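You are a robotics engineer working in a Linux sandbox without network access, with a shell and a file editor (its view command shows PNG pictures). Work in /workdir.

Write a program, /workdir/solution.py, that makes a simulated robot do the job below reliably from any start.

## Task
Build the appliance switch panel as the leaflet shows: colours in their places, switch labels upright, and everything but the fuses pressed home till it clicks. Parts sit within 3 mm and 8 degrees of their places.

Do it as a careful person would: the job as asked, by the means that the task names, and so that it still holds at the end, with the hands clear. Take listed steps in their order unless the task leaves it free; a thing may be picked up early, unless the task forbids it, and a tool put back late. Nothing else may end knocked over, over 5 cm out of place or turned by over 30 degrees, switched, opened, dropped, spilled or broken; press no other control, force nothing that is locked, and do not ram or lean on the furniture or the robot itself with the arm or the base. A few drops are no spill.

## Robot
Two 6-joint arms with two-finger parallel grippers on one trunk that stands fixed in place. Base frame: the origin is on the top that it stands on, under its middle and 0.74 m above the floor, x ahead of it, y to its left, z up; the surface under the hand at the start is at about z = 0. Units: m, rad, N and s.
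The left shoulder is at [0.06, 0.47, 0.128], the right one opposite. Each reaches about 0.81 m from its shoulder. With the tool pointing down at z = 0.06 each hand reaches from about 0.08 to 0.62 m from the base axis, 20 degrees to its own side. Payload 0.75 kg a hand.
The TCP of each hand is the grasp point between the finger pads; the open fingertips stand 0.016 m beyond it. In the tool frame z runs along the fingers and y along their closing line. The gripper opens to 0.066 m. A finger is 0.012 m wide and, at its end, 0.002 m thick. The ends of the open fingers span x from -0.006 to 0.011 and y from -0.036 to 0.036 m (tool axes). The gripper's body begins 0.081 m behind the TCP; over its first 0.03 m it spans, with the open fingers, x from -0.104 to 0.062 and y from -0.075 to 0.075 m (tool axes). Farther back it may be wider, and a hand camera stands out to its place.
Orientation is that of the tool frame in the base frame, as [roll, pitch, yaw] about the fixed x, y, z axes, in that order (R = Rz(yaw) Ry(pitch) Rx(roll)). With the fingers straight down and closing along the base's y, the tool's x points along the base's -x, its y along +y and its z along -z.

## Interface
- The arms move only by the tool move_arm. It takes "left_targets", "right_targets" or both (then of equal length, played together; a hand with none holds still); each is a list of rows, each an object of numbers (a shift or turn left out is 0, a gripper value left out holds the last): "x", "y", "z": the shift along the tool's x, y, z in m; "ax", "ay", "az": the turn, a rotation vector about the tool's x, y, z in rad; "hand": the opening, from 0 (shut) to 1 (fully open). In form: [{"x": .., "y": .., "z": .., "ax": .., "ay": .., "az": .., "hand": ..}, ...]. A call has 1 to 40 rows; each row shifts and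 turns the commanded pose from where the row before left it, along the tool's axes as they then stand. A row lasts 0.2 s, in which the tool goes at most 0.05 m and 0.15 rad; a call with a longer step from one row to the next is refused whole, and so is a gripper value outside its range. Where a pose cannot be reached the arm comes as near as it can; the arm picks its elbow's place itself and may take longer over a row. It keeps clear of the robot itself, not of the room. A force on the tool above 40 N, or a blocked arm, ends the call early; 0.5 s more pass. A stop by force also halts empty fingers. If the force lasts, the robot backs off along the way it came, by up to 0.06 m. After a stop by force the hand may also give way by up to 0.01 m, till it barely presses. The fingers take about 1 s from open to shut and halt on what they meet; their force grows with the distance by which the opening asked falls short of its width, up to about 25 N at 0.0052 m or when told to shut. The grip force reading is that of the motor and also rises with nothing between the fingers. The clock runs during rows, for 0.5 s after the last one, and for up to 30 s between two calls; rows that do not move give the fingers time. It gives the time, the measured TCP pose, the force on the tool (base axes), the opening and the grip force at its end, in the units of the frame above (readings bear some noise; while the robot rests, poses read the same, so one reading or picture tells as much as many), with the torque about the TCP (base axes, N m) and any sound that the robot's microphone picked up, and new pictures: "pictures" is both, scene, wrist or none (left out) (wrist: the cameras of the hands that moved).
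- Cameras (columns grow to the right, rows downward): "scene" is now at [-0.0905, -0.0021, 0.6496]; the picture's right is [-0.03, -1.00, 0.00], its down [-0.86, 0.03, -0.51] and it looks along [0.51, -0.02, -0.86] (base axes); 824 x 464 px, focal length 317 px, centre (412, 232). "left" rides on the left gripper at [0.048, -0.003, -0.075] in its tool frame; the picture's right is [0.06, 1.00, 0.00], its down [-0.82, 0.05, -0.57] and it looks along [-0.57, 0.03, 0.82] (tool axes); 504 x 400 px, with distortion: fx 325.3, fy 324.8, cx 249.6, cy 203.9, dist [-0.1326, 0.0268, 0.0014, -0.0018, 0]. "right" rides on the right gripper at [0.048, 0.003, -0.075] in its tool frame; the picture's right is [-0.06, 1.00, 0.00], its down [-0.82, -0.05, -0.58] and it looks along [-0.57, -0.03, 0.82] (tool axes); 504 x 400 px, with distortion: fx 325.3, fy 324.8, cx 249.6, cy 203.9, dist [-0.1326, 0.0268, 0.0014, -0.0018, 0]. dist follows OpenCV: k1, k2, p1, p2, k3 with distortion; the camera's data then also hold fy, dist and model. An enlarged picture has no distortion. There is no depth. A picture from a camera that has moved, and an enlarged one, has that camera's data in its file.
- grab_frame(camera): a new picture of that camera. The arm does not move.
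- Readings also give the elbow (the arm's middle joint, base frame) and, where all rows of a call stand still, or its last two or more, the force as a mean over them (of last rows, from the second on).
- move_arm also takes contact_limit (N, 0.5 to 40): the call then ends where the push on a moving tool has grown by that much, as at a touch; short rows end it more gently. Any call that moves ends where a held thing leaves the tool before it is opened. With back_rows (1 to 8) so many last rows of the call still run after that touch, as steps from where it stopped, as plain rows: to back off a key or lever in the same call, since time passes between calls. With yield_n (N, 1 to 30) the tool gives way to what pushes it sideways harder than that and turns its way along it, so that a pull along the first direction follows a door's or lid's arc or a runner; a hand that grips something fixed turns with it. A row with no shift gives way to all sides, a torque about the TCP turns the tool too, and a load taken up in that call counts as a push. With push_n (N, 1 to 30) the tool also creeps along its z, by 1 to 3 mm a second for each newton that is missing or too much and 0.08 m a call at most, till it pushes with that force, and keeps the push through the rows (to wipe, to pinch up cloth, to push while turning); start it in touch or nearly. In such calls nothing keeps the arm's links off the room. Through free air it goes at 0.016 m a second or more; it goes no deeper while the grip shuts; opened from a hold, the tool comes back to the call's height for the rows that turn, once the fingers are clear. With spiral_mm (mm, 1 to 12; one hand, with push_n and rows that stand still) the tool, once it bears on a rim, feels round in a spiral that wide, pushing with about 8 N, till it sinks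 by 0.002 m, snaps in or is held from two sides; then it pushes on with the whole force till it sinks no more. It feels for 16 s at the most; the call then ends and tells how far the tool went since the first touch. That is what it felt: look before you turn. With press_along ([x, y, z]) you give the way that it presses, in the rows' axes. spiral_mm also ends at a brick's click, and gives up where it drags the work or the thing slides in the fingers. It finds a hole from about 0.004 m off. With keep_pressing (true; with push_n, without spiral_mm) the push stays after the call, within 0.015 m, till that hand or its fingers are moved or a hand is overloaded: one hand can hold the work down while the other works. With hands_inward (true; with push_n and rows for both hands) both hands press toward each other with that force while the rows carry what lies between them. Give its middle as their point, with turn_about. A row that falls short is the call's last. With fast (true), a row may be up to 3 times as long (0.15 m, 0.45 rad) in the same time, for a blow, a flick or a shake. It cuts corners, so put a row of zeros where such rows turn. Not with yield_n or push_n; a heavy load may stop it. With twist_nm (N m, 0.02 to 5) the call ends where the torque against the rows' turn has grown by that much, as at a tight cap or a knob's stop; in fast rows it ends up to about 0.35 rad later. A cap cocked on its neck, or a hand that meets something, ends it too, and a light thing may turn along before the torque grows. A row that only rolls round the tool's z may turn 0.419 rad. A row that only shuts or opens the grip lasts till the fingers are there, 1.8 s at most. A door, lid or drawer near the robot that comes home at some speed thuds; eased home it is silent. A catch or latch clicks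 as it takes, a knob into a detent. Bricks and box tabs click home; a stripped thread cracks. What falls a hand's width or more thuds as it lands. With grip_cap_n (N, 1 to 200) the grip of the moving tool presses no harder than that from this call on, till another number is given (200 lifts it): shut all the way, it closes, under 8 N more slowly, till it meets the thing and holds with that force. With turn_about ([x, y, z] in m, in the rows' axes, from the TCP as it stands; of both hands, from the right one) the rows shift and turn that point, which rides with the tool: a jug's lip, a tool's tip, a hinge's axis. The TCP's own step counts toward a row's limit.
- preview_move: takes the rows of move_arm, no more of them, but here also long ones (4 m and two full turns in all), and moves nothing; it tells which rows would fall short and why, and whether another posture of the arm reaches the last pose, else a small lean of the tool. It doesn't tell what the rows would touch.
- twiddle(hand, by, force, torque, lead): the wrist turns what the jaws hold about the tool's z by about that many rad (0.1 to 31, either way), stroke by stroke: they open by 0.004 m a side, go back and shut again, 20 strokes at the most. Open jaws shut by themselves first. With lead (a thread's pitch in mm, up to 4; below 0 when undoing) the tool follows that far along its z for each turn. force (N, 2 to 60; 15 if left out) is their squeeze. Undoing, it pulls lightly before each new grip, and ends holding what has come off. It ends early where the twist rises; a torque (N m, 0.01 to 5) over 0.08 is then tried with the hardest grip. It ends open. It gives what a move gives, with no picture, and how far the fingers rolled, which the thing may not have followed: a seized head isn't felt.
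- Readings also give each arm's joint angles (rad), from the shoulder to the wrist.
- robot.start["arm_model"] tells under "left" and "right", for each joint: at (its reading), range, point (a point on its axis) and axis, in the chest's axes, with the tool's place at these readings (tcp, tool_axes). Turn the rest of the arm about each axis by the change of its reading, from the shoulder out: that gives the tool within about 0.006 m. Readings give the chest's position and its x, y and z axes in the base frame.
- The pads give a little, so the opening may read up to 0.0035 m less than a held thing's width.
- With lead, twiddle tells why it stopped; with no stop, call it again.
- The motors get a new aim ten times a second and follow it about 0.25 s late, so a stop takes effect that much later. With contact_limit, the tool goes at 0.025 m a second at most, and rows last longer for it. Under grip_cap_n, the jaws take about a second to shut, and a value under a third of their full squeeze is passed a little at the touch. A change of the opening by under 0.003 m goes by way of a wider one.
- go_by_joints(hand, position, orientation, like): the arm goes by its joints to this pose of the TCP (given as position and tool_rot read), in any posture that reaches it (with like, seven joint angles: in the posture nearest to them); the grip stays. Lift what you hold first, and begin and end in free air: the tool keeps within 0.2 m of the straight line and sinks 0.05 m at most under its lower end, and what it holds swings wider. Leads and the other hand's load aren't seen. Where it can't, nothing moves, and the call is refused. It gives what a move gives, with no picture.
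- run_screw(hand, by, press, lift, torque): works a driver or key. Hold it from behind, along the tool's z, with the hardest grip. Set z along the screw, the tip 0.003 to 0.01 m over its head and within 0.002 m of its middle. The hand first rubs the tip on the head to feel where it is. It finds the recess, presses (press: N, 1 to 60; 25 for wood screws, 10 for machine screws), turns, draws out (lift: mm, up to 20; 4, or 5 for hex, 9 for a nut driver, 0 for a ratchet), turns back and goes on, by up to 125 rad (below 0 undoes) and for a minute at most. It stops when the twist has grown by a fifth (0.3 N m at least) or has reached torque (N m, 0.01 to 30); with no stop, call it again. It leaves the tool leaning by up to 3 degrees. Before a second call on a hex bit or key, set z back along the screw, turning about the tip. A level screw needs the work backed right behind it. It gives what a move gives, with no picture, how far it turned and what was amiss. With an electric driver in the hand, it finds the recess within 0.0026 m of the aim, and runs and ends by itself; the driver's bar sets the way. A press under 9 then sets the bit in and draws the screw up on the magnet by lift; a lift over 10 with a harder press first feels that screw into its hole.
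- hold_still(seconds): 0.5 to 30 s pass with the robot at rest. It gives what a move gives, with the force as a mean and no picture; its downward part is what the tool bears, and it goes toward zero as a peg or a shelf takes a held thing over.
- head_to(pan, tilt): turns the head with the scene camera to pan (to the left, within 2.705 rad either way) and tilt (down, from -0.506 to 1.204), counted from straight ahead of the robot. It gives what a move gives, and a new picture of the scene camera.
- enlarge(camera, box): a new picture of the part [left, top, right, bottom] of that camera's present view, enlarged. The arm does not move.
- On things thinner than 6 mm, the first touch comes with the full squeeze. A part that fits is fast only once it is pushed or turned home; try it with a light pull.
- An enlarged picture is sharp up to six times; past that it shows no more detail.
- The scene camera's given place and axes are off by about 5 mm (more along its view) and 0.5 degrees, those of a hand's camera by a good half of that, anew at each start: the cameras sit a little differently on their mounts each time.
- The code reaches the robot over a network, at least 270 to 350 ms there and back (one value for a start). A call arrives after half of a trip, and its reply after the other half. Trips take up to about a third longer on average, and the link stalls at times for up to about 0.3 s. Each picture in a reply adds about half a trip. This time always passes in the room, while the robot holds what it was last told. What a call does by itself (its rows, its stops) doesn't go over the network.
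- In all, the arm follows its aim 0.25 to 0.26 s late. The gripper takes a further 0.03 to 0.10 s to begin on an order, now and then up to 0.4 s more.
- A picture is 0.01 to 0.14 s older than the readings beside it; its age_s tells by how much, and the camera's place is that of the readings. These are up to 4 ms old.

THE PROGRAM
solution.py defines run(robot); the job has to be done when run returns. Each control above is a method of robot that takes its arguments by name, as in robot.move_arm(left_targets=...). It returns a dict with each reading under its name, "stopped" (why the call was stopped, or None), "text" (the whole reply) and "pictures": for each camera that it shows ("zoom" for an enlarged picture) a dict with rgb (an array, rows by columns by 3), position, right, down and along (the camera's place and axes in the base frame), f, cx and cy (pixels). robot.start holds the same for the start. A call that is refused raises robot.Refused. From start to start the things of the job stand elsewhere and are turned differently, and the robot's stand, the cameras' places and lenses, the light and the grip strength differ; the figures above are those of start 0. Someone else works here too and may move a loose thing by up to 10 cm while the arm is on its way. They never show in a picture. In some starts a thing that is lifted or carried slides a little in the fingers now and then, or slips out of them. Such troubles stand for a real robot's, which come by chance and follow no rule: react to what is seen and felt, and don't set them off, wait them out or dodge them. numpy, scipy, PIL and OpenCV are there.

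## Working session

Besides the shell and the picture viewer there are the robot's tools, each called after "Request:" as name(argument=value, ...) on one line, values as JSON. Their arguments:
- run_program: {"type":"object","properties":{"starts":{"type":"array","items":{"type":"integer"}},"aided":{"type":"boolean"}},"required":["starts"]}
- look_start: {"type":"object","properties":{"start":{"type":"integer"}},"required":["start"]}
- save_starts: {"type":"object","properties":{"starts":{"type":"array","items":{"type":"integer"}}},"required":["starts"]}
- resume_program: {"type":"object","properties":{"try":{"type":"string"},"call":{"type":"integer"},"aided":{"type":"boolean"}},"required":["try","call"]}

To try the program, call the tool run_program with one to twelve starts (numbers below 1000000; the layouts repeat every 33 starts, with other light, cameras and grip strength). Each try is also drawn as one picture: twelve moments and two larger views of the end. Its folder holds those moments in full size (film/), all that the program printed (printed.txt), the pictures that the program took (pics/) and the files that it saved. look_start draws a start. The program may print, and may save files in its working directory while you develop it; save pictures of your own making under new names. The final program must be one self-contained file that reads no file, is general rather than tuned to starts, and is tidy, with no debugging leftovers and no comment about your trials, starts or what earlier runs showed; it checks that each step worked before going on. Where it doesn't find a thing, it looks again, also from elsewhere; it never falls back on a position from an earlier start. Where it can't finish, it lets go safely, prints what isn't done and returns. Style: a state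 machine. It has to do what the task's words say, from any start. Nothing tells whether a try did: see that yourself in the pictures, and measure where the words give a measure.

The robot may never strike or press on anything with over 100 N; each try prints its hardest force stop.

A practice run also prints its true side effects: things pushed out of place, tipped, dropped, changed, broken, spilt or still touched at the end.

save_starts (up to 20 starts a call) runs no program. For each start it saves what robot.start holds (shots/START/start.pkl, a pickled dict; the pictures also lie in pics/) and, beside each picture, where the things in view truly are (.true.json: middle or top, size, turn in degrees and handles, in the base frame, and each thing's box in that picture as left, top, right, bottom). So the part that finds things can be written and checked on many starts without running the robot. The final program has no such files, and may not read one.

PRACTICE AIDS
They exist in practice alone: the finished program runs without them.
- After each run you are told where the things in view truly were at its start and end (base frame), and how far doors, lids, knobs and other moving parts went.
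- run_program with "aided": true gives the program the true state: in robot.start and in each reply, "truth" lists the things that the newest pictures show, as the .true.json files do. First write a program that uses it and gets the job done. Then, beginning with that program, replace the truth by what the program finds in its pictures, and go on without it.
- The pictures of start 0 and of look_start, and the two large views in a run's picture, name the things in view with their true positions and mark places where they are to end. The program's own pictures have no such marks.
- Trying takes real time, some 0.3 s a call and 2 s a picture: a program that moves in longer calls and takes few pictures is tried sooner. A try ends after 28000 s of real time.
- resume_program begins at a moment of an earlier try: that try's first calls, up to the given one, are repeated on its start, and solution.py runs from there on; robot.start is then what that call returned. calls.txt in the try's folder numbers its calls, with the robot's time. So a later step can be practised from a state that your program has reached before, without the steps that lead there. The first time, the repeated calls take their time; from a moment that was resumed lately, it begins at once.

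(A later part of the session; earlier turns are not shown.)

```bash
cd /workdir; cat src/g_robot.py; cat src/a_geom.py src/b_kin.py
```

```text
# ---------------------------------------------------------------- the robot

SIDES = ("left", "right")
OPEN = 0.066
TIP = np.array([3.7, 0.0, 16.0]) * MM
STIFFNESS = np.array([170.0, 230.0, 430.0, 90.0, 135.0, 30.0])


def rod(start, end, width):
    """A drum of this width in mm round a line, as a shape and its frame."""
    way = unit(end - start)
    rot = turn(unit(np.cross(EZ, way)) * math.acos(np.clip(way[2], -1, 1)))
    return block_shape(width, -width / 2, norm(end - start) / MM + width / 2), pose(start, rot)


FOOT, COLUMN = block_shape(226, 0, 8), block_shape(152, 0, 200)
MAST = [(block_shape(104, 0, 45), np.eye(4)), (block_shape(76, 0, 95), np.eye(4)),
        rod(np.array([-0.002, 0, 0.1]), np.array([-0.09, 0, 0.5]), 40)]


def camera_frame(picture):
    u, _, vt = np.linalg.svd(np.column_stack([picture["right"], picture["down"], picture["along"]]))
    return pose(picture["position"], u @ vt)


def weight_torques(shoulder, joints):
    """Roughly what the arm's own weight asks of each joint."""
    tool, points, axes = links(shoulder, joints)
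    torques = np.zeros(6)
    for mass, at, count in ((0.8, points[1:3].mean(0), 2), (0.6, points[2:4].mean(0), 3), (0.2, points[4], 3),
                            (0.9, points[4] + 0.08 * tool[:3, 2], 6)):
        torques[:count] += (np.cross(at - points, -9.81 * mass * EZ) * axes).sum(1)[:count]
    return torques


def tool_heading(frame):
    """The yaw of tool_rot that closes the fingers along the same line."""
    return math.atan2(-frame[0, 1], frame[1, 1])


class Link:
    """The robot's controls with the newest readings, and a count of the sounds heard."""

    def __init__(self, robot):
        self.robot, self.reading, self.heard = robot, robot.start, Counter()

    def call(self, control, **arguments):
        reply = getattr(self.robot, control)(**arguments)
        if "left_position" in reply:
            self.reading = reply
        for sound in ("snap", "pop", "thud"):
            self.heard[sound] += str(reply.get("heard")).count(sound)
        return reply

    def attempt(self, control, **arguments):
        """A call that may be refused, which gives None."""
        try:
            return self.call(control, **arguments)
        except self.robot.Refused:
            return None

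    def catches(self):
        """How many catches hold: each snaps as it takes and pops as it lets go."""
        return self.heard["snap"] - self.heard["pop"]


class Calibration:
    """A Kalman filter for what the readings leave out: joint offsets and flex, camera mounts, the housing's place."""

    ARMS = {"left": 0, "right": 18}
    HOUSING, SCENE = slice(36, 42), slice(42, 48)

    def __init__(self):
        arm = np.r_[np.full(6, 0.03), np.array([0.1, 1, 6, 6, 6, 0.1]) * MM, np.full(3, 5 * MM), np.full(3, 0.4 * DEG)]
        housing = (0.3, 0.3, 0.7 * MM, 0.02 * DEG, 0.02 * DEG, 3 * DEG)
        self.state = np.zeros(48)
        self.spread = np.diag(np.r_[arm, arm, housing, np.full(3, 6 * MM), np.full(3, 0.5 * DEG)] ** 2)
        self.state[38] = DECK * MM

    def bend(self, arm, joints, state=None):
        """How far the joints truly stand from these readings."""
        own = (self.state if state is None else state)[self.ARMS[arm.side]:]
        return own[:6] + own[6:12] * weight_torques(arm.shoulder, joints)

    def tool(self, arm, joints, state=None):
        return links(arm.shoulder, joints + self.bend(arm, joints, state))[0]

    def mount(self, arm, state=None):
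        return nudged(arm.mount, (self.state if state is None else state)[self.ARMS[arm.side]:][12:18])

    def housing(self, state=None):
        return nudged(np.eye(4), (self.state if state is None else state)[self.HOUSING])

    def scene(self, given, state=None):
        return given @ nudged(np.eye(4), (self.state if state is None else state)[self.SCENE])

    def expect(self, predict, floor):
        """The frame that predict makes of the state, its slopes by the state, and its information matrix."""
        frame = predict(self.state)
        slopes = np.column_stack([gap(frame, predict(self.state + step)) for step in np.eye(48) * 1e-5]) / 1e-5
        return frame, slopes, np.linalg.inv(slopes @ self.spread @ slopes.T + floor)

    def learn(self, frame, slopes, fit, floor):
        """Takes in a fit of the frame that was expected; returns how surprising it was."""
        noise = np.linalg.inv(fit.told + belief(0.1, 1.0)) + floor
        miss = gap(frame, fit.frame)
        weight = np.linalg.inv(slopes @ self.spread @ slopes.T + noise)
        surprise = float(miss @ weight @ miss)
        weight = np.linalg.inv(slopes @ self.spread @ slopes.T + noise * max(1.0, surprise / 15))
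        gain = self.spread @ slopes.T @ weight
        self.state = self.state + gain @ miss
        self.spread = self.spread - gain @ slopes @ self.spread
        return surprise


class Friction:
    """Learns how far each joint trails its aim: an offset, and a dead band to either side of it."""

    def __init__(self):
        self.offset = np.zeros(6)
        self.band = np.array([3.5, 17.0, 9.0, 3.5, 3.5, 4.5]) * MM
        self.spread = np.array([np.diag([4 * MM, 0.3 * band]) ** 2 for band in self.band])

    def lag(self, load, way):
        sag = np.array([0, -4 + 3.5 * load[1], 7, 0, 1.5, 0]) * MM
        return sag + self.offset - way * self.band

    def learn(self, miss, way, travel):
        for j in range(6):
            self.spread[j] += np.diag([0.7 * MM + min(0.03 * travel, 4 * MM), 0.03 * self.band[j]]) ** 2
            if way[j]:
                slopes = np.array([1.0, -way[j]])
                gain = self.spread[j] @ slopes / (slopes @ self.spread[j] @ slopes + (1.2 * MM) ** 2)
                self.offset[j] += gain[0] * miss[j]
                self.band[j] = max(self.band[j] + gain[1] * miss[j], 1 * MM)
                self.spread[j] -= np.outer(gain, slopes @ self.spread[j])


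class Arm:
    """One arm, moved by true tool frames: it allows for the calibration and for the joints' friction."""

    def __init__(self, link, calibration, side):
        self.link, self.calibration, self.side = link, calibration, side
        self.shoulder = np.array(link.reading["arm_model"][side]["point"][1]) + link.reading["chest position"]
        self.mount = inverse(self.read_frame()) @ camera_frame(link.reading["pictures"][side])
        self.friction = Friction()
        self.aim = self.read_frame()
        self.exact = self.short = False

    def read(self, name):
        return self.link.reading[self.side + "_" + name]

    def read_frame(self):
        return pose(self.read("position"), Rotation.from_euler("xyz", self.read("tool_rot")).as_matrix())

    def joints(self):
        roll = self.read("joint angles")[6] * (-1 if self.side == "left" else 1)
        return solve_joints(self.shoulder, self.read_frame(), roll, stretch=True)

    def tool(self):
        return self.calibration.tool(self, self.joints())

    def opening(self):
        return self.read("grip_width")

    def tip(self):
        return carry(self.tool(), TIP)

    def readings_for(self, tool, roll=0.0):
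        joints = solve_joints(self.shoulder, tool, roll, stretch=True)
        return joints - self.calibration.bend(self, joints - self.calibration.bend(self, joints))

    def glide(self, start, end, pace, around=False):
        """Frames that ease from start to end: straight, or round the shoulder with the wrist's roll kept in range."""
        ends = [start, end]
        offsets = [frame[:3, 3] - self.shoulder for frame in ends]
        polar = np.array([(math.atan2(y, x), math.hypot(x, y), z) for x, y, z in offsets])
        yaws = [bearing + wrap(tool_heading(frame) - bearing) for frame, bearing in zip(ends, polar[:, 0])]
        if not around:
            yaws[1] = yaws[0] + wrap(yaws[1] - yaws[0])
        rests = [turn(-EZ * yaw) @ frame[:3, :3] for frame, yaw in zip(ends, yaws)]
        swing = turn_vector(rests[1] @ rests[0].T)
        length = norm(offsets[1] - offsets[0]) * (1.3 if around else 1.0)
        count = math.ceil(1.7 * max(length / pace, (abs(yaws[1] - yaws[0]) + norm(swing)) / 0.14)) + 1
        frames = []
        for share in np.arange(1, count + 1) / count:
            share -= 0.7 * math.sin(2 * math.pi * share) / (2 * math.pi)
            bearing, radius, height = polar[0] + share * (polar[1] - polar[0])
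            offset = np.array([radius * math.cos(bearing), radius * math.sin(bearing), height]) if around else (
                offsets[0] + share * (offsets[1] - offsets[0]))
            rot = turn(EZ * (yaws[0] + share * (yaws[1] - yaws[0]))) @ turn(swing * share) @ rests[0]
            frames.append(pose(self.shoulder + offset, rot))
        return frames

    def go(self, tool, pace=0.03, **options):
        return self.follow(self.glide(self.tool(), tool, pace), **options)

    def follow(self, frames, **options):
        path = [self.joints()]
        for frame in frames:
            path.append(self.readings_for(frame, path[-1][5]))
        return self.steer(path[1:], **options)

    def steer(self, path, free=True, **options):
        """Moves through joint readings; only in free air does the miss at the end tell about friction."""
        before = anchor = self.joints()
        lag = before - self.aim_joints()
        way, aims = np.zeros(6), []
        for k, joints in enumerate(path):
            ahead = path[min(k + 1, len(path) - 1)] - anchor
            moving = np.abs(ahead) > 1 * MM
            way, anchor = np.where(moving, np.sign(ahead), way), np.where(moving, joints, anchor)
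            aim = joints - np.where(way, self.friction.lag(weight_torques(self.shoulder, joints), way), lag)
            aims.append(links(self.shoulder, aim)[0])
        view = self.send(aims, **options)
        if free and self.exact:
            self.friction.learn(self.joints() - path[-1], way, norm(path[-1] - before))
        return view

    def creep(self, point, shift, twist=0.0, rub=0.0, **options):
        """Shifts a point a little: up or down by the whole arm, sideways by the wrist, which has the least friction.

        With rub, the point goes round a spiral of that radius on its way."""
        joints = self.joints()
        slopes = jacobian(self.shoulder, joints + self.calibration.bend(self, joints), point)
        ways = np.column_stack([np.linalg.solve(slopes, np.eye(6)[2]), np.eye(6)[:, 3:]])
        step = ways @ np.linalg.solve(slopes[[0, 1, 2, 5]] @ ways, np.r_[shift, twist])
        count = math.ceil(norm(shift) / (3 * MM)) + 1
        path = [joints + step * share for share in np.arange(1, count + 1) / count]
        for angle in np.arange(1, 25) * math.pi / 4 if rub else ():
            radius = rub * abs(math.sin(angle / 6)) ** 0.5
            circle = radius * np.array([math.cos(angle), math.sin(angle), 9 * math.sin(0.7 * angle)])
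            path.append(joints + step + np.r_[0, 0, 0, np.linalg.solve(slopes[[0, 1, 5], 3:], circle)])
        return self.steer(path, **options)

    def give(self, point):
        """How far the point yields to a push from below, in m/N."""
        return float(jacobian(self.shoulder, self.joints(), point)[2] ** 2 @ (1 / STIFFNESS))

    def settle(self, **options):
        """Takes the strain off the joints, so that they stay where they are."""
        joints = self.joints()
        aim = joints - self.friction.lag(weight_torques(self.shoulder, joints), 0)
        return self.send([links(self.shoulder, aim)[0]], **options)

    def rebase(self):
        """After a stop the commanded pose is uncertain; going by the joints, in free air, makes it known again."""
        if not self.exact:
            aim = shifted(self.read_frame(), EZ * 5 * MM)
            reply = self.link.attempt("go_by_joints", hand=self.side, position=aim[:3, 3].tolist(),
                                      orientation=Rotation.from_matrix(aim[:3, :3]).as_euler("xyz").tolist(),
                                      like=list(self.read("joint angles")))
            if reply:
                self.exact = not reply["stopped"]
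                self.aim = aim if self.exact else self.read_frame()

    def aim_joints(self):
        return solve_joints(self.shoulder, self.aim, self.joints()[5], stretch=True)

    def wound(self, force):
        """The aim at which the fingertips push with this much more force."""
        joints = self.aim_joints()
        slopes = jacobian(self.shoulder, joints, carry(self.aim, TIP))[:3]
        return links(self.shoulder, joints + slopes.T @ force / STIFFNESS)[0]

    def rows(self, aims, shift, angle):
        """Rows that lead through these aims in steps no longer than shift and angle, and the last aim."""
        rows, now = [], self.aim
        for aim in aims:
            step = gap(now, aim)
            count = math.ceil(max(norm(step[:3]) / shift, norm(step[3:]) / angle, 1e-9))
            for _ in range(count):
                local = np.kron(np.eye(2), now[:3, :3].T) @ step / count
                rows.append(dict(zip(("x", "y", "z", "ax", "ay", "az"), map(float, local))))
                now = nudged(now, step / count)
        return rows, now

    def can_follow(self, frames):
        """Asks the robot whether it would keep clear of itself on the way through these frames."""
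        stride = math.ceil(len(frames) / 30)
        aims = [links(self.shoulder, self.readings_for(frame))[0] for frame in frames[::-stride][::-1]]
        reply = self.link.call("preview_move", **{self.side + "_targets": self.rows(aims, 1.0, 3.0)[0]})
        return "robot's body" not in reply["text"]

    def send(self, aims, hand=None, still=0, picture=False, **options):
        """Plays these aims as rows, one after the other."""
        rows, self.aim = self.rows(aims, 0.049, 0.148)
        if hand is not None:
            rows = rows or [{}]
            rows[0]["hand"] = float(np.clip(hand / OPEN, 0, 1))
        rows += [{}] * still
        while rows:
            batch, rows = rows[:40], rows[40:]
            pictures = "wrist" if picture and not rows else "none"
            reply = self.link.call("move_arm", **{self.side + "_targets": batch}, pictures=pictures, **options)
            self.short = bool(reply["stopped"]) or any("out of reach" in key for key in reply)
            if self.short:
                self.aim, self.exact = self.read_frame(), False
                break
        if picture and self.side not in reply["pictures"]:
            reply = self.link.call("grab_frame", camera=self.side)
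        return self.view(reply["pictures"][self.side]) if picture else None

    def view(self, picture):
        return View(picture, self.tool() @ self.calibration.mount(self))

    def jaws(self):
        """The fingers as something that hides edges."""
        return jaw_shape(self.opening()), self.tool()

    def foot(self):
        at = pose(self.shoulder * (1, 1, 0))
        return [(FOOT, at), (COLUMN, at)]

    def limbs(self):
        tool, points, _ = links(self.shoulder, self.joints())
        return [rod(points[1], points[2], 90), rod(points[2], points[4], 70), rod(points[4], tool[:3, 3], 150)]


import copy
import math
from collections import Counter
from dataclasses import dataclass
from itertools import product

import cv2
import numpy as np
from scipy.spatial import ConvexHull
from scipy.spatial.transform import Rotation

MM = 0.001
DEG = math.pi / 180
EX, EY, EZ = np.eye(3)


# ---------------------------------------------------------------- poses

def turn(vector):
    return cv2.Rodrigues(np.asarray(vector, float))[0]


def turn_vector(rot):
    return Rotation.from_matrix(rot).as_rotvec()


def pose(at=(0, 0, 0), rot=None):
    out = np.eye(4)
    out[:3, 3] = at
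    if rot is not None:
        out[:3, :3] = rot
    return out


def flat_pose(x, y, z=0.0, yaw=0.0):
    return pose((x, y, z), turn(EZ * yaw))


def inverse(frame):
    return pose(-frame[:3, :3].T @ frame[:3, 3], frame[:3, :3].T)


def carry(frame, points):
    return np.asarray(points) @ frame[:3, :3].T + frame[:3, 3]


def shifted(frame, by):
    return pose(frame[:3, 3] + by, frame[:3, :3])


def nudged(frame, step):
    """The frame shifted by step[:3] and turned about its origin by step[3:], in the outer axes."""
    return pose(frame[:3, 3] + step[:3], turn(step[3:]) @ frame[:3, :3])


def gap(start, end):
    """The step that nudges start onto end."""
    return np.r_[end[:3, 3] - start[:3, 3], turn_vector(end[:3, :3] @ start[:3, :3].T)]


def heading(frame):
    return math.atan2(frame[1, 0], frame[0, 0])


def lean(frame):
    return math.acos(np.clip(frame[2, 2], -1, 1))


def wrap(angle):
    return (angle + math.pi) % (2 * math.pi) - math.pi


def norm(vector):
    return float(np.linalg.norm(vector))


def unit(vectors):
    return vectors / (np.linalg.norm(vectors, axis=-1, keepdims=True) + 1e-12)


# ---------------------------------------------------------------- arm geometry

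UPPER, CRANK, FORE, HAND = 0.300, 0.060, 0.300, 0.200
DOWN = np.diag([-1.0, 1.0, -1.0])


def tool_rot(yaw, tilt=0.0):
    """Fingers down with the camera looking toward yaw; tilt swings the fingertips that way."""
    return turn(EZ * yaw) @ turn(-EY * tilt) @ DOWN


def links(shoulder, joints):
    """The tool's frame, and a point and the axis of each of the six joints."""
    frame, points, axes = pose(shoulder), [], []
    steps = ((0, 0, 0), (0, 0, 0), (CRANK, 0, UPPER), (0, 0, FORE), (0, 0, 0), (0, 0, 0))
    for step, axis, angle in zip(steps, (EZ, EY, EY, EZ, EY, EZ), joints):
        frame = frame @ pose(step, turn(axis * angle))
        points.append(frame[:3, 3])
        axes.append(frame[:3, :3] @ axis)
    return frame @ pose(EZ * HAND), np.array(points), np.array(axes)


def jacobian(shoulder, joints, point=None):
    tool, points, axes = links(shoulder, joints)
    point = tool[:3, 3] if point is None else point
    return np.vstack([np.cross(axes, point - points).T, axes.T])


def solve_joints(shoulder, tool, roll=0.0, stretch=False):
    """The elbow-up joints for a tool frame, the last one nearest to roll. Out of reach: None, or stretched to it."""
    wrist = tool[:3, 3] - HAND * tool[:3, 2] - shoulder
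    upper, span = math.hypot(UPPER, CRANK), norm(wrist)
    if not stretch and not 0.02 < span < upper + FORE:
        return None
    span = min(max(span, 0.02), upper + FORE - 1e-6)
    waist = math.atan2(wrist[1], wrist[0])
    slope = math.atan2(math.hypot(*wrist[:2]), wrist[2])
    lift = slope - math.acos((upper ** 2 + span ** 2 - FORE ** 2) / (2 * upper * span)) - math.atan2(CRANK, UPPER)
    fore = slope + math.acos((FORE ** 2 + span ** 2 - upper ** 2) / (2 * FORE * span))
    rest = (turn(EZ * waist) @ turn(EY * fore)).T @ tool[:3, :3]
    last = math.atan2(rest[2, 1], -rest[2, 0])
    return np.array([waist, lift, fore - lift, math.atan2(rest[1, 2], rest[0, 2]),
                     math.acos(np.clip(rest[2, 2], -1, 1)), roll + wrap(last - roll)])
```

```bash
cd /workdir; cat dev/lab.py dev/x10.py dev/x13.py dev/x14.py; cat dev/hooks.py
```

```text
# reduced build: fuse row only; caps are left loose; then the lab runs
_ls=leaflet_stages
def leaflet_stages():
    s=_ls(); return [s[0][1:],s[2],s[3][1:],s[4],s[5]]
_rel=Job.release
def release(self):
    m=self.move
    if m.step.kind is not CAP: return _rel(self)
    m.arm.send([],hand=m.grip.width+6*MM,still=1); self.clear_off()
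    self.built.append(m.step); self.station.parts.remove(m.part); self.station.panel=panel_shape(self.built)
    say('## cap placed',m.step.y,dict(self.link.heard)); return self.plan if self.pending() else self.finish
Job.release=release
_aud=Job.audit
def audit(self):
    if any(s.kind is CAP for s in self.built): return self.survey
    n=_aud(self)
    return self.plan if n==self.survey and self.pending() and self.move.step in self.built and not self.missing() else n
Job.audit=audit
def save_state(J,name):
    S=J.station
    pickle.dump(dict(n=_Dev.n,state=S.calibration.state,spread=S.calibration.spread,heard=dict(J.link.heard),fix={k:f for k,(s,f) in S.fixtures.items()},
        arms=[dict(shoulder=a.shoulder,mount=a.mount,aim=a.aim,exact=a.exact,fr=vars(a.friction)) for a in S.arms],
        built=[(s.kind.name,s.x,s.y) for s in J.built]),open(name,'wb'))
    say('## saved',name,'call',_Dev.n)
def load_state(robot,path):
    d=pickle.load(open(path,'rb')); J=Job.__new__(Job); S=J.station=Station.__new__(Station)
    S.link=J.link=Link(robot); S.calibration=Calibration(); S.calibration.state,S.calibration.spread=d['state'],d['spread']; S.link.heard.update(d['heard'])
    S.arms=[]
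    for side,v in zip(SIDES,d['arms']):
        a=Arm.__new__(Arm); a.link,a.calibration,a.side=S.link,S.calibration,side; a.shoulder,a.mount,a.aim,a.exact,a.short=v['shoulder'],v['mount'],v['aim'],v['exact'],False
        a.friction=Friction(); vars(a.friction).update(v['fr']); S.arms.append(a)
    shapes={'leaflet':leaflet_shape,'fuse rack':fuse_rack_shape,'yoke rack':yoke_rack_shape}
    S.fixtures={k:(shapes[k](),f) for k,f in d['fix'].items()}; S.parts,S.clutter=[],[]
    J.stages=leaflet_stages(); J.built=[s for st in J.stages for s in st if (s.kind.name,s.x,s.y) in d['built']]; S.panel=panel_shape(J.built)
    J.planner=Planner(S); J.tries=Counter(); J.doubts=0; J.remedies=None; J.searched=0; _Dev.job=J; _Dev.state='lab'
    return J
def f1(v): return '['+' '.join('%.2f'%x for x in np.asarray(v)*1e3)+']'
class Lab:
    def __init__(s,J): s.J=J; s.S=J.station; s.L=J.link; s.P=s.S.housing()
    def spot(s,x,y,z): return carry(s.P,np.array([x,y,z])*MM)
    def snd(s): return str(s.L.reading.get('heard') or '').replace(', ','+')
    def choose(s,x,y,yaws=None):
        p=s.spot(x,y,43); ways=[]
        for arm in s.S.arms:
            b=math.atan2(*(p-arm.shoulder)[1::-1])
            for yaw in ([b] if yaws is None else yaws):
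                for t in range(5,41,5):
                    rot=tool_rot(yaw,t*DEG); T=press_frame(p,rot); c=strain(arm,T,.85)+((t-5)/15)**2
                    if np.isfinite(c) and hand_room(T,1*MM,s.S.obstacles())[1][0]>8*MM: ways.append((c,arm,rot,t))
        _,s.arm,s.rot,s.tilt=min(ways,key=lambda w:w[0])
    def look(s,x,y):
        v=s.S.travel(s.arm,press_frame(s.spot(x,y,66),s.rot),hand=OPEN,still=1,picture=True); p=s.S.see_panel(s.arm,v); s.P=s.S.housing() if p is None else p
        return p is not None
    def miss(s,p): return carry(press_frame(p,s.rot),TIP)-s.arm.tip()
    def hover(s,p,opening=1,wait=14,height=7):
        arm=s.arm; goal=p+EZ*height*MM; out=[]
        arm.go(press_frame(goal+EZ*2*MM,s.rot),.008,hand=opening*MM,still=5); arm.settle()
        for k in range(4):
            a=arm.tip(); s.L.call('hold_still',seconds=wait); m=s.miss(goal); out.append('drift%s miss%s'%(f1(arm.tip()-a),f1(m)))
            if norm(m[:2])<(1.6+.4*k)*MM and -5*MM<m[2]<4*MM: break
            q=arm.aim_joints(); Jv=jacobian(arm.shoulder,q,carry(arm.aim,TIP))[:3]
            d=np.zeros(6); d[[1,3,4]]=np.linalg.solve(Jv[:,[1,3,4]],m); arm.send([links(arm.shoulder,q+d)[0]])
        say('   hover',' | '.join(out)); s.rest=arm.aim; s.gap=-s.miss(p)[2]
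    def play(s,aims):
        arm=s.arm; rows=[]
        for aim in aims:
            if aim is None: rows.append({})
            else: r,arm.aim=arm.rows([aim],.049,.148); rows+=r
        r=s.L.call('move_arm',**{arm.side+'_targets':rows})
        if r['stopped']: say('## STOP',r['stopped']); arm.aim,arm.exact=arm.read_frame(),False
    def tap(s,p,force,split,dwell=4):
        arm=s.arm; q=solve_joints(arm.shoulder,s.rest,arm.joints()[5],stretch=True); Jv=jacobian(arm.shoulder,q,carry(s.rest,TIP))[:3]
        down=q+Jv.T@(-force*EZ)/STIFFNESS; down[1]-=s.gap/Jv[2,1]; up=q.copy(); up[1]+=14*MM/Jv[2,1]
        F=lambda q:links(arm.shoulder,q)[0]; a=arm.tip()
        A=[F(q+(down-q)*.6),F(down)]; B=[F(up),None,None,s.rest]
        if split:
            s.play(A+[None]*(dwell-2)); t='%s F%s moved%s h%.1f ;'%(s.snd(),np.array(arm.read('contact_force')).round(),f1((arm.tip()-a)[:2]),-s.miss(p)[2]*1e3); s.play(B)
        else: t=''; s.play(A+[None]*dwell+B)
        say('   tap %.1fN'%force,t,s.snd(),'end',f1(arm.tip()-a))
    def cap(s,y,first,split,opening=1,step=1.5,inward=2,**k):
        s.choose(37,y); ok=s.look(37,y); p=s.spot(37,y-math.copysign(inward,y)*(abs(y)>30),43.2); h=Counter(s.L.heard); s.hover(p,opening)
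        for force in np.arange(first,19,step):
            s.tap(p,force,split,**k)
            if s.L.heard!=h: break
        d=s.L.heard-h
        say('## cap',y,s.arm.side,'tilt',s.tilt,'first',first,'split',split,'open',opening,'at',force,'S%d P%d'%(d['snap'],d['pop']),'' if ok else 'unseen')
        s.arm.go(press_frame(p+EZ*20*MM,s.rot),.008,free=False)
def start_number():
    import re
    m=re.search(r'start(\d+)',os.getcwd()); return int(m[1]) if m else 0
def _shot(s,tag=''):
    arm=s.arm; arm.go(press_frame(s.spot(37,s.y,60),s.rot),.008,free=False); v=arm.send([],hand=OPEN,still=1,picture=True)
    P=s.S.see_panel(arm,v); P=s.P if P is None else P; out=[]
    for y in SLOTS:
        home=P@pose(np.array([37,y,22])*MM)
        f=refine([v],CAP.shape,shifted(home,EZ*1*MM),belief((.3*MM,.3*MM,2*MM),1*DEG),None,[(*arm.jaws(),.8*MM)],(3,2,1.5))
        out.append('%d:%.1f(%.2f)'%(y,(inverse(home)@f.frame)[2,3]*1e3,f.share))
    say('   shot',tag,' '.join(out))
Lab.shot=_shot
def _aim(s,force,gap=None):
    arm=s.arm; q=solve_joints(arm.shoulder,s.rest,arm.joints()[5],stretch=True); Jv=jacobian(arm.shoulder,q,carry(s.rest,TIP))[:3]
    down=q+Jv.T@(-force*EZ)/STIFFNESS; down[1]-=(s.gap if gap is None else gap)/Jv[2,1]; return links(arm.shoulder,down)[0]
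Lab.aim=_aim
def _ramp(s,p,forces,stop=False,still=1):
    out=[]; h=Counter(s.L.heard); a=None
    for f in forces:
        s.play([s.aim(f)]+[None]*still); m=s.miss(p); out.append('%g:%.1f/%.0f%s'%(f,-m[2]*1e3,s.arm.read('contact_force')[2],'*'+s.snd() if s.snd() else ''))
        if stop and s.L.heard!=h: break
    say('   ramp',' '.join(out))
Lab.ramp=_ramp
def _off(s):
    s.play([s.aim(0,-14*MM),None,None,s.rest])
    if s.snd(): say('   off',s.snd())
Lab.off=_off
def _begin(s,y,opening=1):
    s.y=y; s.choose(37,y); s.look(37,y); p=s.spot(37,y,43.2); say('## cap',y,s.arm.side,s.tilt); s.hover(p,opening); return p
Lab.begin=_begin
def _taps(s,p,forces,split=1):
    h=Counter(s.L.heard)
    for f in forces:
        s.tap(p,f,split)
        if s.L.heard!=h: return True
Lab.taps=_taps
def _cycle(s,p,force,up=14):
    out=[]
    for name,aims in (('down',[s.aim(force*.6,s.gap*.6),s.aim(force),None]),('hold',[None]*6),('up',[s.aim(0,-up*MM),None]),('back',[s.rest])):
        s.play(aims); m=-s.miss(p)*1e3; out.append('%s %.1f,%.1f,%.1f/%.0f%s'%(name,*m,s.arm.read('contact_force')[2],' *'+s.snd() if s.snd() else ''))
    say('   cyc',force,' | '.join(out))
Lab.cycle=_cycle
def _pull(s,y):
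    s.y=y; s.choose(37,y,[90*DEG,-90*DEG]); s.look(37,y); arm=s.arm; out=[]
    T=press_frame(s.spot(37,y,30),s.rot); arm.go(shifted(T,EZ*20*MM),.01,hand=32*MM,still=3); arm.go(T,.005,free=False); arm.settle()
    arm.send([],hand=0,still=3,grip_cap_n=8); out.append('grip %.1f %s'%(arm.opening()*1e3,s.snd())); z=arm.tip()[2]
    for k in range(14):
        arm.send([arm.wound(EZ*2)],still=1); out.append('%.1f/%.0f%s'%((arm.tip()[2]-z)*1e3,arm.read('contact_force')[2],'*'+s.snd() if s.snd() else ''))
        if arm.tip()[2]-z>7*MM: break
    arm.send([],still=1,picture=True); say('## pull',y,' '.join(out),'pic',_Dev.n)
    arm.send([],hand=32*MM,still=3,grip_cap_n=200); arm.go(shifted(T,EZ*30*MM),.008,free=False)
Lab.pull=_pull
def _aim2(s,force,side):
    """side: (radial, tangential) m by the wrist"""
    arm=s.arm; q=solve_joints(arm.shoulder,s.aim(force),arm.joints()[5],stretch=True); Jv=jacobian(arm.shoulder,q,carry(s.rest,TIP))[:3]
    q[3:5]+=np.linalg.solve(s.axes()@Jv[:,3:5],side); return links(arm.shoulder,q)[0]
Lab.aim2=_aim2
def _axes(s):
    r=unit((s.rest[:3,3]-s.arm.shoulder)*(1,1,0)); return np.array([r,np.cross(EZ,r)])
Lab.axes=_axes
def _rd(s,p):
    m=-s.miss(p)*1e3; F=np.array(s.arm.read('contact_force')); return np.r_[s.axes()@m,m[2]],np.r_[s.axes()@F,F[2]]
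Lab.rd=_rd
def _walk(s,p,steps,name):
    h=Counter(s.L.heard); out=[]
    for f,a,b in steps:
        s.play([s.aim2(f,np.array([a,b])*MM),None]); m,F=s.rd(p); out.append('%.1f,%.1f,%.1f/%.0f%s'%(*m,F[2],' *'+s.snd() if s.snd() else ''))
        if s.L.heard!=h: break
    say('   walk',name,' '.join(out)); return s.L.heard!=h
Lab.walk=_walk
def _way(s):
    arm=s.arm; q=arm.joints(); Jv=jacobian(arm.shoulder,q,carry(arm.read_frame(),TIP))[:3]
    return unit(Jv@(Jv.T@-EZ/STIFFNESS))
Lab.way=_way
def _bear(s,p,n,rows=6,**k):
    arm=s.arm; along=(arm.aim[:3,:3].T@s.way()).tolist()
    r=s.L.call('move_arm',**{arm.side+'_targets':[{}]*rows},push_n=n,press_along=along,**k); m,F=s.rd(p); arm.exact=False
    mf=r.get(arm.side+'_mean force')
    return '%g:%.1f,%.1f,%.1f/%.0f,%.0f,%.0f%s%s'%(n,*m,*F,' *'+s.snd() if s.snd() else '',' STOP' if r['stopped'] else '')
Lab.bear=_bear
def _bears(s,p,ns,**k):
    h=Counter(s.L.heard); out=[]
    for n in ns:
        out.append(s.bear(p,n,**k))
        if s.L.heard!=h: break
    say('   bear',k,' '.join(out)); return s.L.heard!=h
Lab.bears=_bears
def _leave(s,p):
    arm=s.arm; out=[]; d=arm.aim[:3,:3].T@-s.way()
    for k in range(3):
        s.L.call('move_arm',**{arm.side+'_targets':[dict(zip('xyz',map(float,d*4*MM)))]*2}); m,F=s.rd(p); out.append('%.1f,%.1f,%.1f/%.0f%s'%(*m,F[2],' *'+s.snd() if s.snd() else ''))
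    say('   leave',' '.join(out)); arm.aim=arm.read_frame(); arm.exact=False; arm.rebase()
Lab.leave=_leave
ORDER=[33,34,35,36,37,38,39,41,42,43,44,45]
def finish(self):
    if self.pending(): say('## pending',[str(p) for p in self.pending()])
    for arm in self.station.arms: arm.rebase()
    self.link.call('hold_still',seconds=.5); save_state(self,'state.pkl')
    say('## net',self.link.catches()-sum(s.kind not in (FUSE,CAP) for s in self.built))
    k=start_number(); i=ORDER.index(k) if k in ORDER else k; B=Lab(self)
    for y in (15,-15,45,-45):
        if any(s.kind is CAP and s.y==y for s in self.built): B.cap(y,(7,10)[i%2],(i//2)%2)
    self.station.park(B.arm)
Job.finish=finish
def run(robot):
    J=load_state(robot,'/workdir/runs/019_start35/state.pkl'); B=Lab(J)
    for y,f in ((15,8.5),(-15,10),(45,9),(-45,9)):
        p=B.begin(y); say('   at',B.rd(p)[0])
        line=[.5,1,1.5,2,2.5,3,2,1,.5,0,-.5,-1,-1.5,-2,-2.5,-1.5,-.5,0,.5,1]
        (B.walk(p,[(7,0,0),(8,0,0),(f,0,0)],'load') or B.walk(p,[(f,a,0) for a in line],'radial') or B.walk(p,[(f,1,a) for a in line[:17]],'tang')
          or B.walk(p,[(f+k,1,0) for k in range(1,10)],'more'))
        B.off(); B.arm.go(press_frame(p+EZ*20*MM,B.rot),.008,free=False)
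    B.S.park(B.arm)
def run(robot):
    J=load_state(robot,'/workdir/runs/019_start35/state.pkl'); B=Lab(J)
    for y,k in ((15,dict(keep_pressing=True)),(-15,dict(keep_pressing=True,yield_n=1)),(45,dict()),(-45,dict(keep_pressing=True))):
        p=B.begin(y); say('   at',B.rd(p)[0])
        B.walk(p,[(3,0,0),(5,0,0),(6,0,0)],'near')
        B.bears(p,[1,2,3,4,5,6,7,8,9,10,11,12,13,14] if y!=-45 else [8,10,12],**k)
        B.bears(p,[1],rows=10,**k); B.leave(p)
    B.S.park(B.arm)
# ---- dev hooks
import pickle, time, os, json, traceback
np.set_printoptions(linewidth=200,suppress=True,precision=1)
U=np.array([1e3,1e3,1e3,1/DEG,1/DEG,1/DEG])
class _Dev: n=0; log=[]; fits=[]; depth=0; out=None; shapes={}; events=[]; job=None; infit=False; state=''
def say(*a):
    if _Dev.out is None: _Dev.out=open('log.txt','w',buffering=1)
    print(f'[{_Dev.n}]',*a,file=_Dev.out)
_call=Link.call
def _hcall(self,control,**kw):
    r=_call(self,control,**kw); _Dev.n+=1
    d={k:v for k,v in r.items() if k not in('pictures','text','truth')}; d['pics']={c:{k:v for k,v in p.items() if k!='rgb'} for c,p in (r.get('pictures') or {}).items()}
    for c,p in (r.get('pictures') or {}).items():
        p['name']=f'{_Dev.n:04d}_{c}'
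        if c!='zoom': cv2.imwrite('p'+p['name']+'.jpg',np.ascontiguousarray(p['rgb'])[:,:,::-1],[cv2.IMWRITE_JPEG_QUALITY,97,cv2.IMWRITE_JPEG_SAMPLING_FACTOR,cv2.IMWRITE_JPEG_SAMPLING_FACTOR_444])
    d['call']=control; d['kw']=kw; d['n']=_Dev.n; _Dev.log.append(d)
    known=('time','left_','right_','chest','head','left joints allow','right joints allow','truth','scene','left:','right:','zoom','stops so far','taken','every row')
    extra=[l for l in r['text'].split('\n') if l.strip() and not l.startswith(known)]
    if extra and control!='enlarge': say('   !!',' | '.join(extra)[:260])
    return r
Link.call=_hcall
_vinit=View.__init__
def _hview(self,picture,frame):
    _vinit(self,picture,frame); self.name=picture.get('name','start'); self.meta={k:v for k,v in picture.items() if k!='rgb'}
View.__init__=_hview
_bv=Station.bench_view
def _hbv(self):
    v=_bv(self); v.name=f'{_Dev.n:04d}_bench'; cv2.imwrite('p'+v.name+'.jpg',v.rgb[:,:,::-1],[cv2.IMWRITE_JPEG_QUALITY,95,cv2.IMWRITE_JPEG_SAMPLING_FACTOR,cv2.IMWRITE_JPEG_SAMPLING_FACTOR_444])
    _Dev.events.append(dict(n=_Dev.n,what='bench',view=(v.name,v.meta,v.frame),cal=self.calibration.state.copy(),joints=[a.joints() for a in self.arms],fixtures={k:f for k,(s,f) in self.fixtures.items()},
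        known=[(p.kind.name,p.colour,p.frame) for p in self.parts],built=[str(s) for s in _Dev.job.built])); return v
Station.bench_view=_hbv
def _sh(s):
    key=(len(s.rows),len(s.solids),float(np.abs(s.rows).sum()),float(np.abs(np.vstack(s.corners)).sum()) if s.corners else 0)
    if key not in _Dev.shapes: _Dev.shapes[key]=('SHAPE',{k:(list(v) if isinstance(v,list) else v) for k,v in s.__dict__.items()})
    return _Dev.shapes[key]
def _flat(o):
    if isinstance(o,Shape): return _sh(o)
    if isinstance(o,(list,tuple)): return type(o)(_flat(x) for x in o)
    if isinstance(o,dict): return {k:_flat(v) for k,v in o.items()}
    return o
_last=[None]
def _wrapfit(fn,name):
    def w(views,shape,*a,**k):
        _Dev.depth+=1
        try: f=fn(views,shape,*a,**k)
        finally: _Dev.depth-=1
        if _Dev.depth==0 and not(name=='refine' and _Dev.infit):
            _last[0]=f; _Dev.fits.append(dict(n=_Dev.n,fn=name,views=[(v.name,v.meta,v.frame) for v in views],shape=_sh(shape),a=_flat(a),k=_flat(k),frame=f.frame,share=f.share,count=f.count))
        return f
    return w
search=_wrapfit(search,'search')
_ff=Finder.fit
def _hff(self,kind,colour,starts,*a,**k):
    _Dev.infit=True; p=_ff(self,kind,colour,starts,*a,**k); _Dev.infit=False; v=self.view
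    if 'bench' not in v.name:
        if len(starts)==1 or p.score>GOOD: say('  fit',kind.name,p.colour,'%.2f'%p.score,gap(starts[0],p.frame)*U)
        _Dev.fits.append(dict(n=_Dev.n,fn='fit',views=[(v.name,v.meta,v.frame)],shape=_sh(kind.shape),a=(),k=dict(blockers=_flat(self.blockers[8:9])),frame=p.frame,share=p.score,count=0))
    return p
Finder.fit=_hff
def _state(name):
    fn=getattr(Job,name)
    def w(self):
        _Dev.job=self; _Dev.state=name; t=time.process_time(); nxt=fn(self); m=self.move; x=''
        if name=='plan' and nxt==self.approach:
            T=m.frame@m.grip.tool; G=m.goal@m.grip.tool
            x='== %s %s -> %s | %s tilt %.0f yaw %.0f>%.0f open %.0f cost %.1f at %s'%(m.part.colour,m.part.kind.name,m.step or 'bench %s'%m.goal[:2,3],m.arm.side,math.asin(np.clip(T[:3,2]@turn(EZ*tool_heading(T))[:,0],-1,1))/DEG,tool_heading(T)/DEG,tool_heading(G)/DEG,m.opening*1e3,m.cost,(m.frame[:3,3]*1e3).round())+' elb %.2f %.2f'%(solve_joints(m.arm.shoulder,T)[2],solve_joints(m.arm.shoulder,G)[2])
        if name in('survey','search'):
            x='%d parts, missing %s, clutter %s'%(len(self.station.parts),[(k.name,c) for k,c in self.missing()],[(f[:2,3]*1e3).round().tolist() for s,f in self.station.clutter])
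        if name=='calibrate': x=str(self.station.calibration.state[36:48]*np.r_[U,U])+str({k:(f[:2,3]*1e3).round() for k,(s,f) in self.station.fixtures.items()})
        if name=='audit' and nxt!=self.survey: x='%s unclicked %d'%(m.step,self.unclicked())
        if name=='audit' and self.doubts: x+=' doubts %d'%self.doubts
        if name=='grasp': x='opening %.1f'%(m.arm.opening()*1e3)+(' held %s'%(gap(inverse(m.grip.tool),self.held)*U) if nxt!=self.withdraw else '')
        if name=='inspect' and _last[0]: x='share %.2f %s'%(_last[0].share,gap(np.eye(4),inverse(self.home())@_last[0].frame)*U)
        say(name,'>',getattr(nxt,'__name__',None),x,'(%.0fs)'%(time.process_time()-t) if time.process_time()-t>5 else ''); return nxt
    w.__name__=name; setattr(Job,name,w)
for _n in [n for n,f in vars(Job).items() if callable(f) and f.__code__.co_argcount==1 and n not in('run','pending','wanted','missing','stage','__init__','home','offset','snapped','unclicked','clear_off')]: _state(_n)
refine=_wrapfit(refine,'refine')
_sheld=Job.see_held
def _hheld(self,view,**k):
    h=self.held; n=len(_Dev.fits); r=_sheld(self,view,**k); d=gap(h,self.held)*U; self._hs=' '.join('%.2f'%f['share'] for f in _Dev.fits[n:])
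    if k or not r or norm(d)>1e-6: say('  held',r,self._hs,d)
    return r
Job.see_held=_hheld
_meas=Job.measure
def _hmeas(self,view):
    f=_meas(self,view)
    if f: say('  rel',self._hs,'| %.2f'%_last[0].share,self.offset()*U,'F',np.array(self.move.arm.read('contact_force')).round())
    return f
Job.measure=_hmeas
_creep=Arm.creep
def _hcreep(self,point,shift,twist=0.,rub=0.,**k):
    a=self.tip(); v=_creep(self,point,shift,twist,rub,**k); J=_Dev.job
    say('  creep',np.asarray(shift)*1e3,'rub %.1f'%(rub*1e3) if rub else '','>',(self.tip()-a)*1e3,*(('rel',(J.offset()*U)[[0,1,2,5]]) if _Dev.state=='insert' else ()),'F',np.array(self.read('contact_force')).round()); return v
Arm.creep=_hcreep
_ph=Job.push_home
def _hph(self,spot,owed,most):
    a=_Dev.n; _ph(self,spot,owed,most); arm=self.move.arm; s=arm.side; L=[d for d in _Dev.log[a:] if s+'_position' in d]; out=[]
    for d in L:
        T=pose(d[s+'_position'],Rotation.from_euler('xyz',d[s+'_tool_rot']).as_matrix()); q=solve_joints(arm.shoulder,T,arm.joints()[5],stretch=True)
        h=(carry(arm.calibration.tool(arm,q),TIP)[2]-spot[2])*1e3; out.append('%.1f/%.0f%s'%(h,d[s+'_contact_force'][2],'*'+d['heard'].replace(', ','+') if d.get('heard') else ''))
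    say('  push',self.move.step.kind.name,self.move.step.y,'owed',owed,':',' '.join(out))
Job.push_home=_hph
def dump():
    pickle.dump(_Dev.log,open('log.pkl','wb')); pickle.dump(_Dev.fits,open('fits.pkl','wb')); pickle.dump(_Dev.events,open('events.pkl','wb'))
def guarded(fn):
    def run(robot):
        try: fn(robot)
        except Exception: say(traceback.format_exc()); print(traceback.format_exc()[-600:])
        finally: dump()
    return run
```

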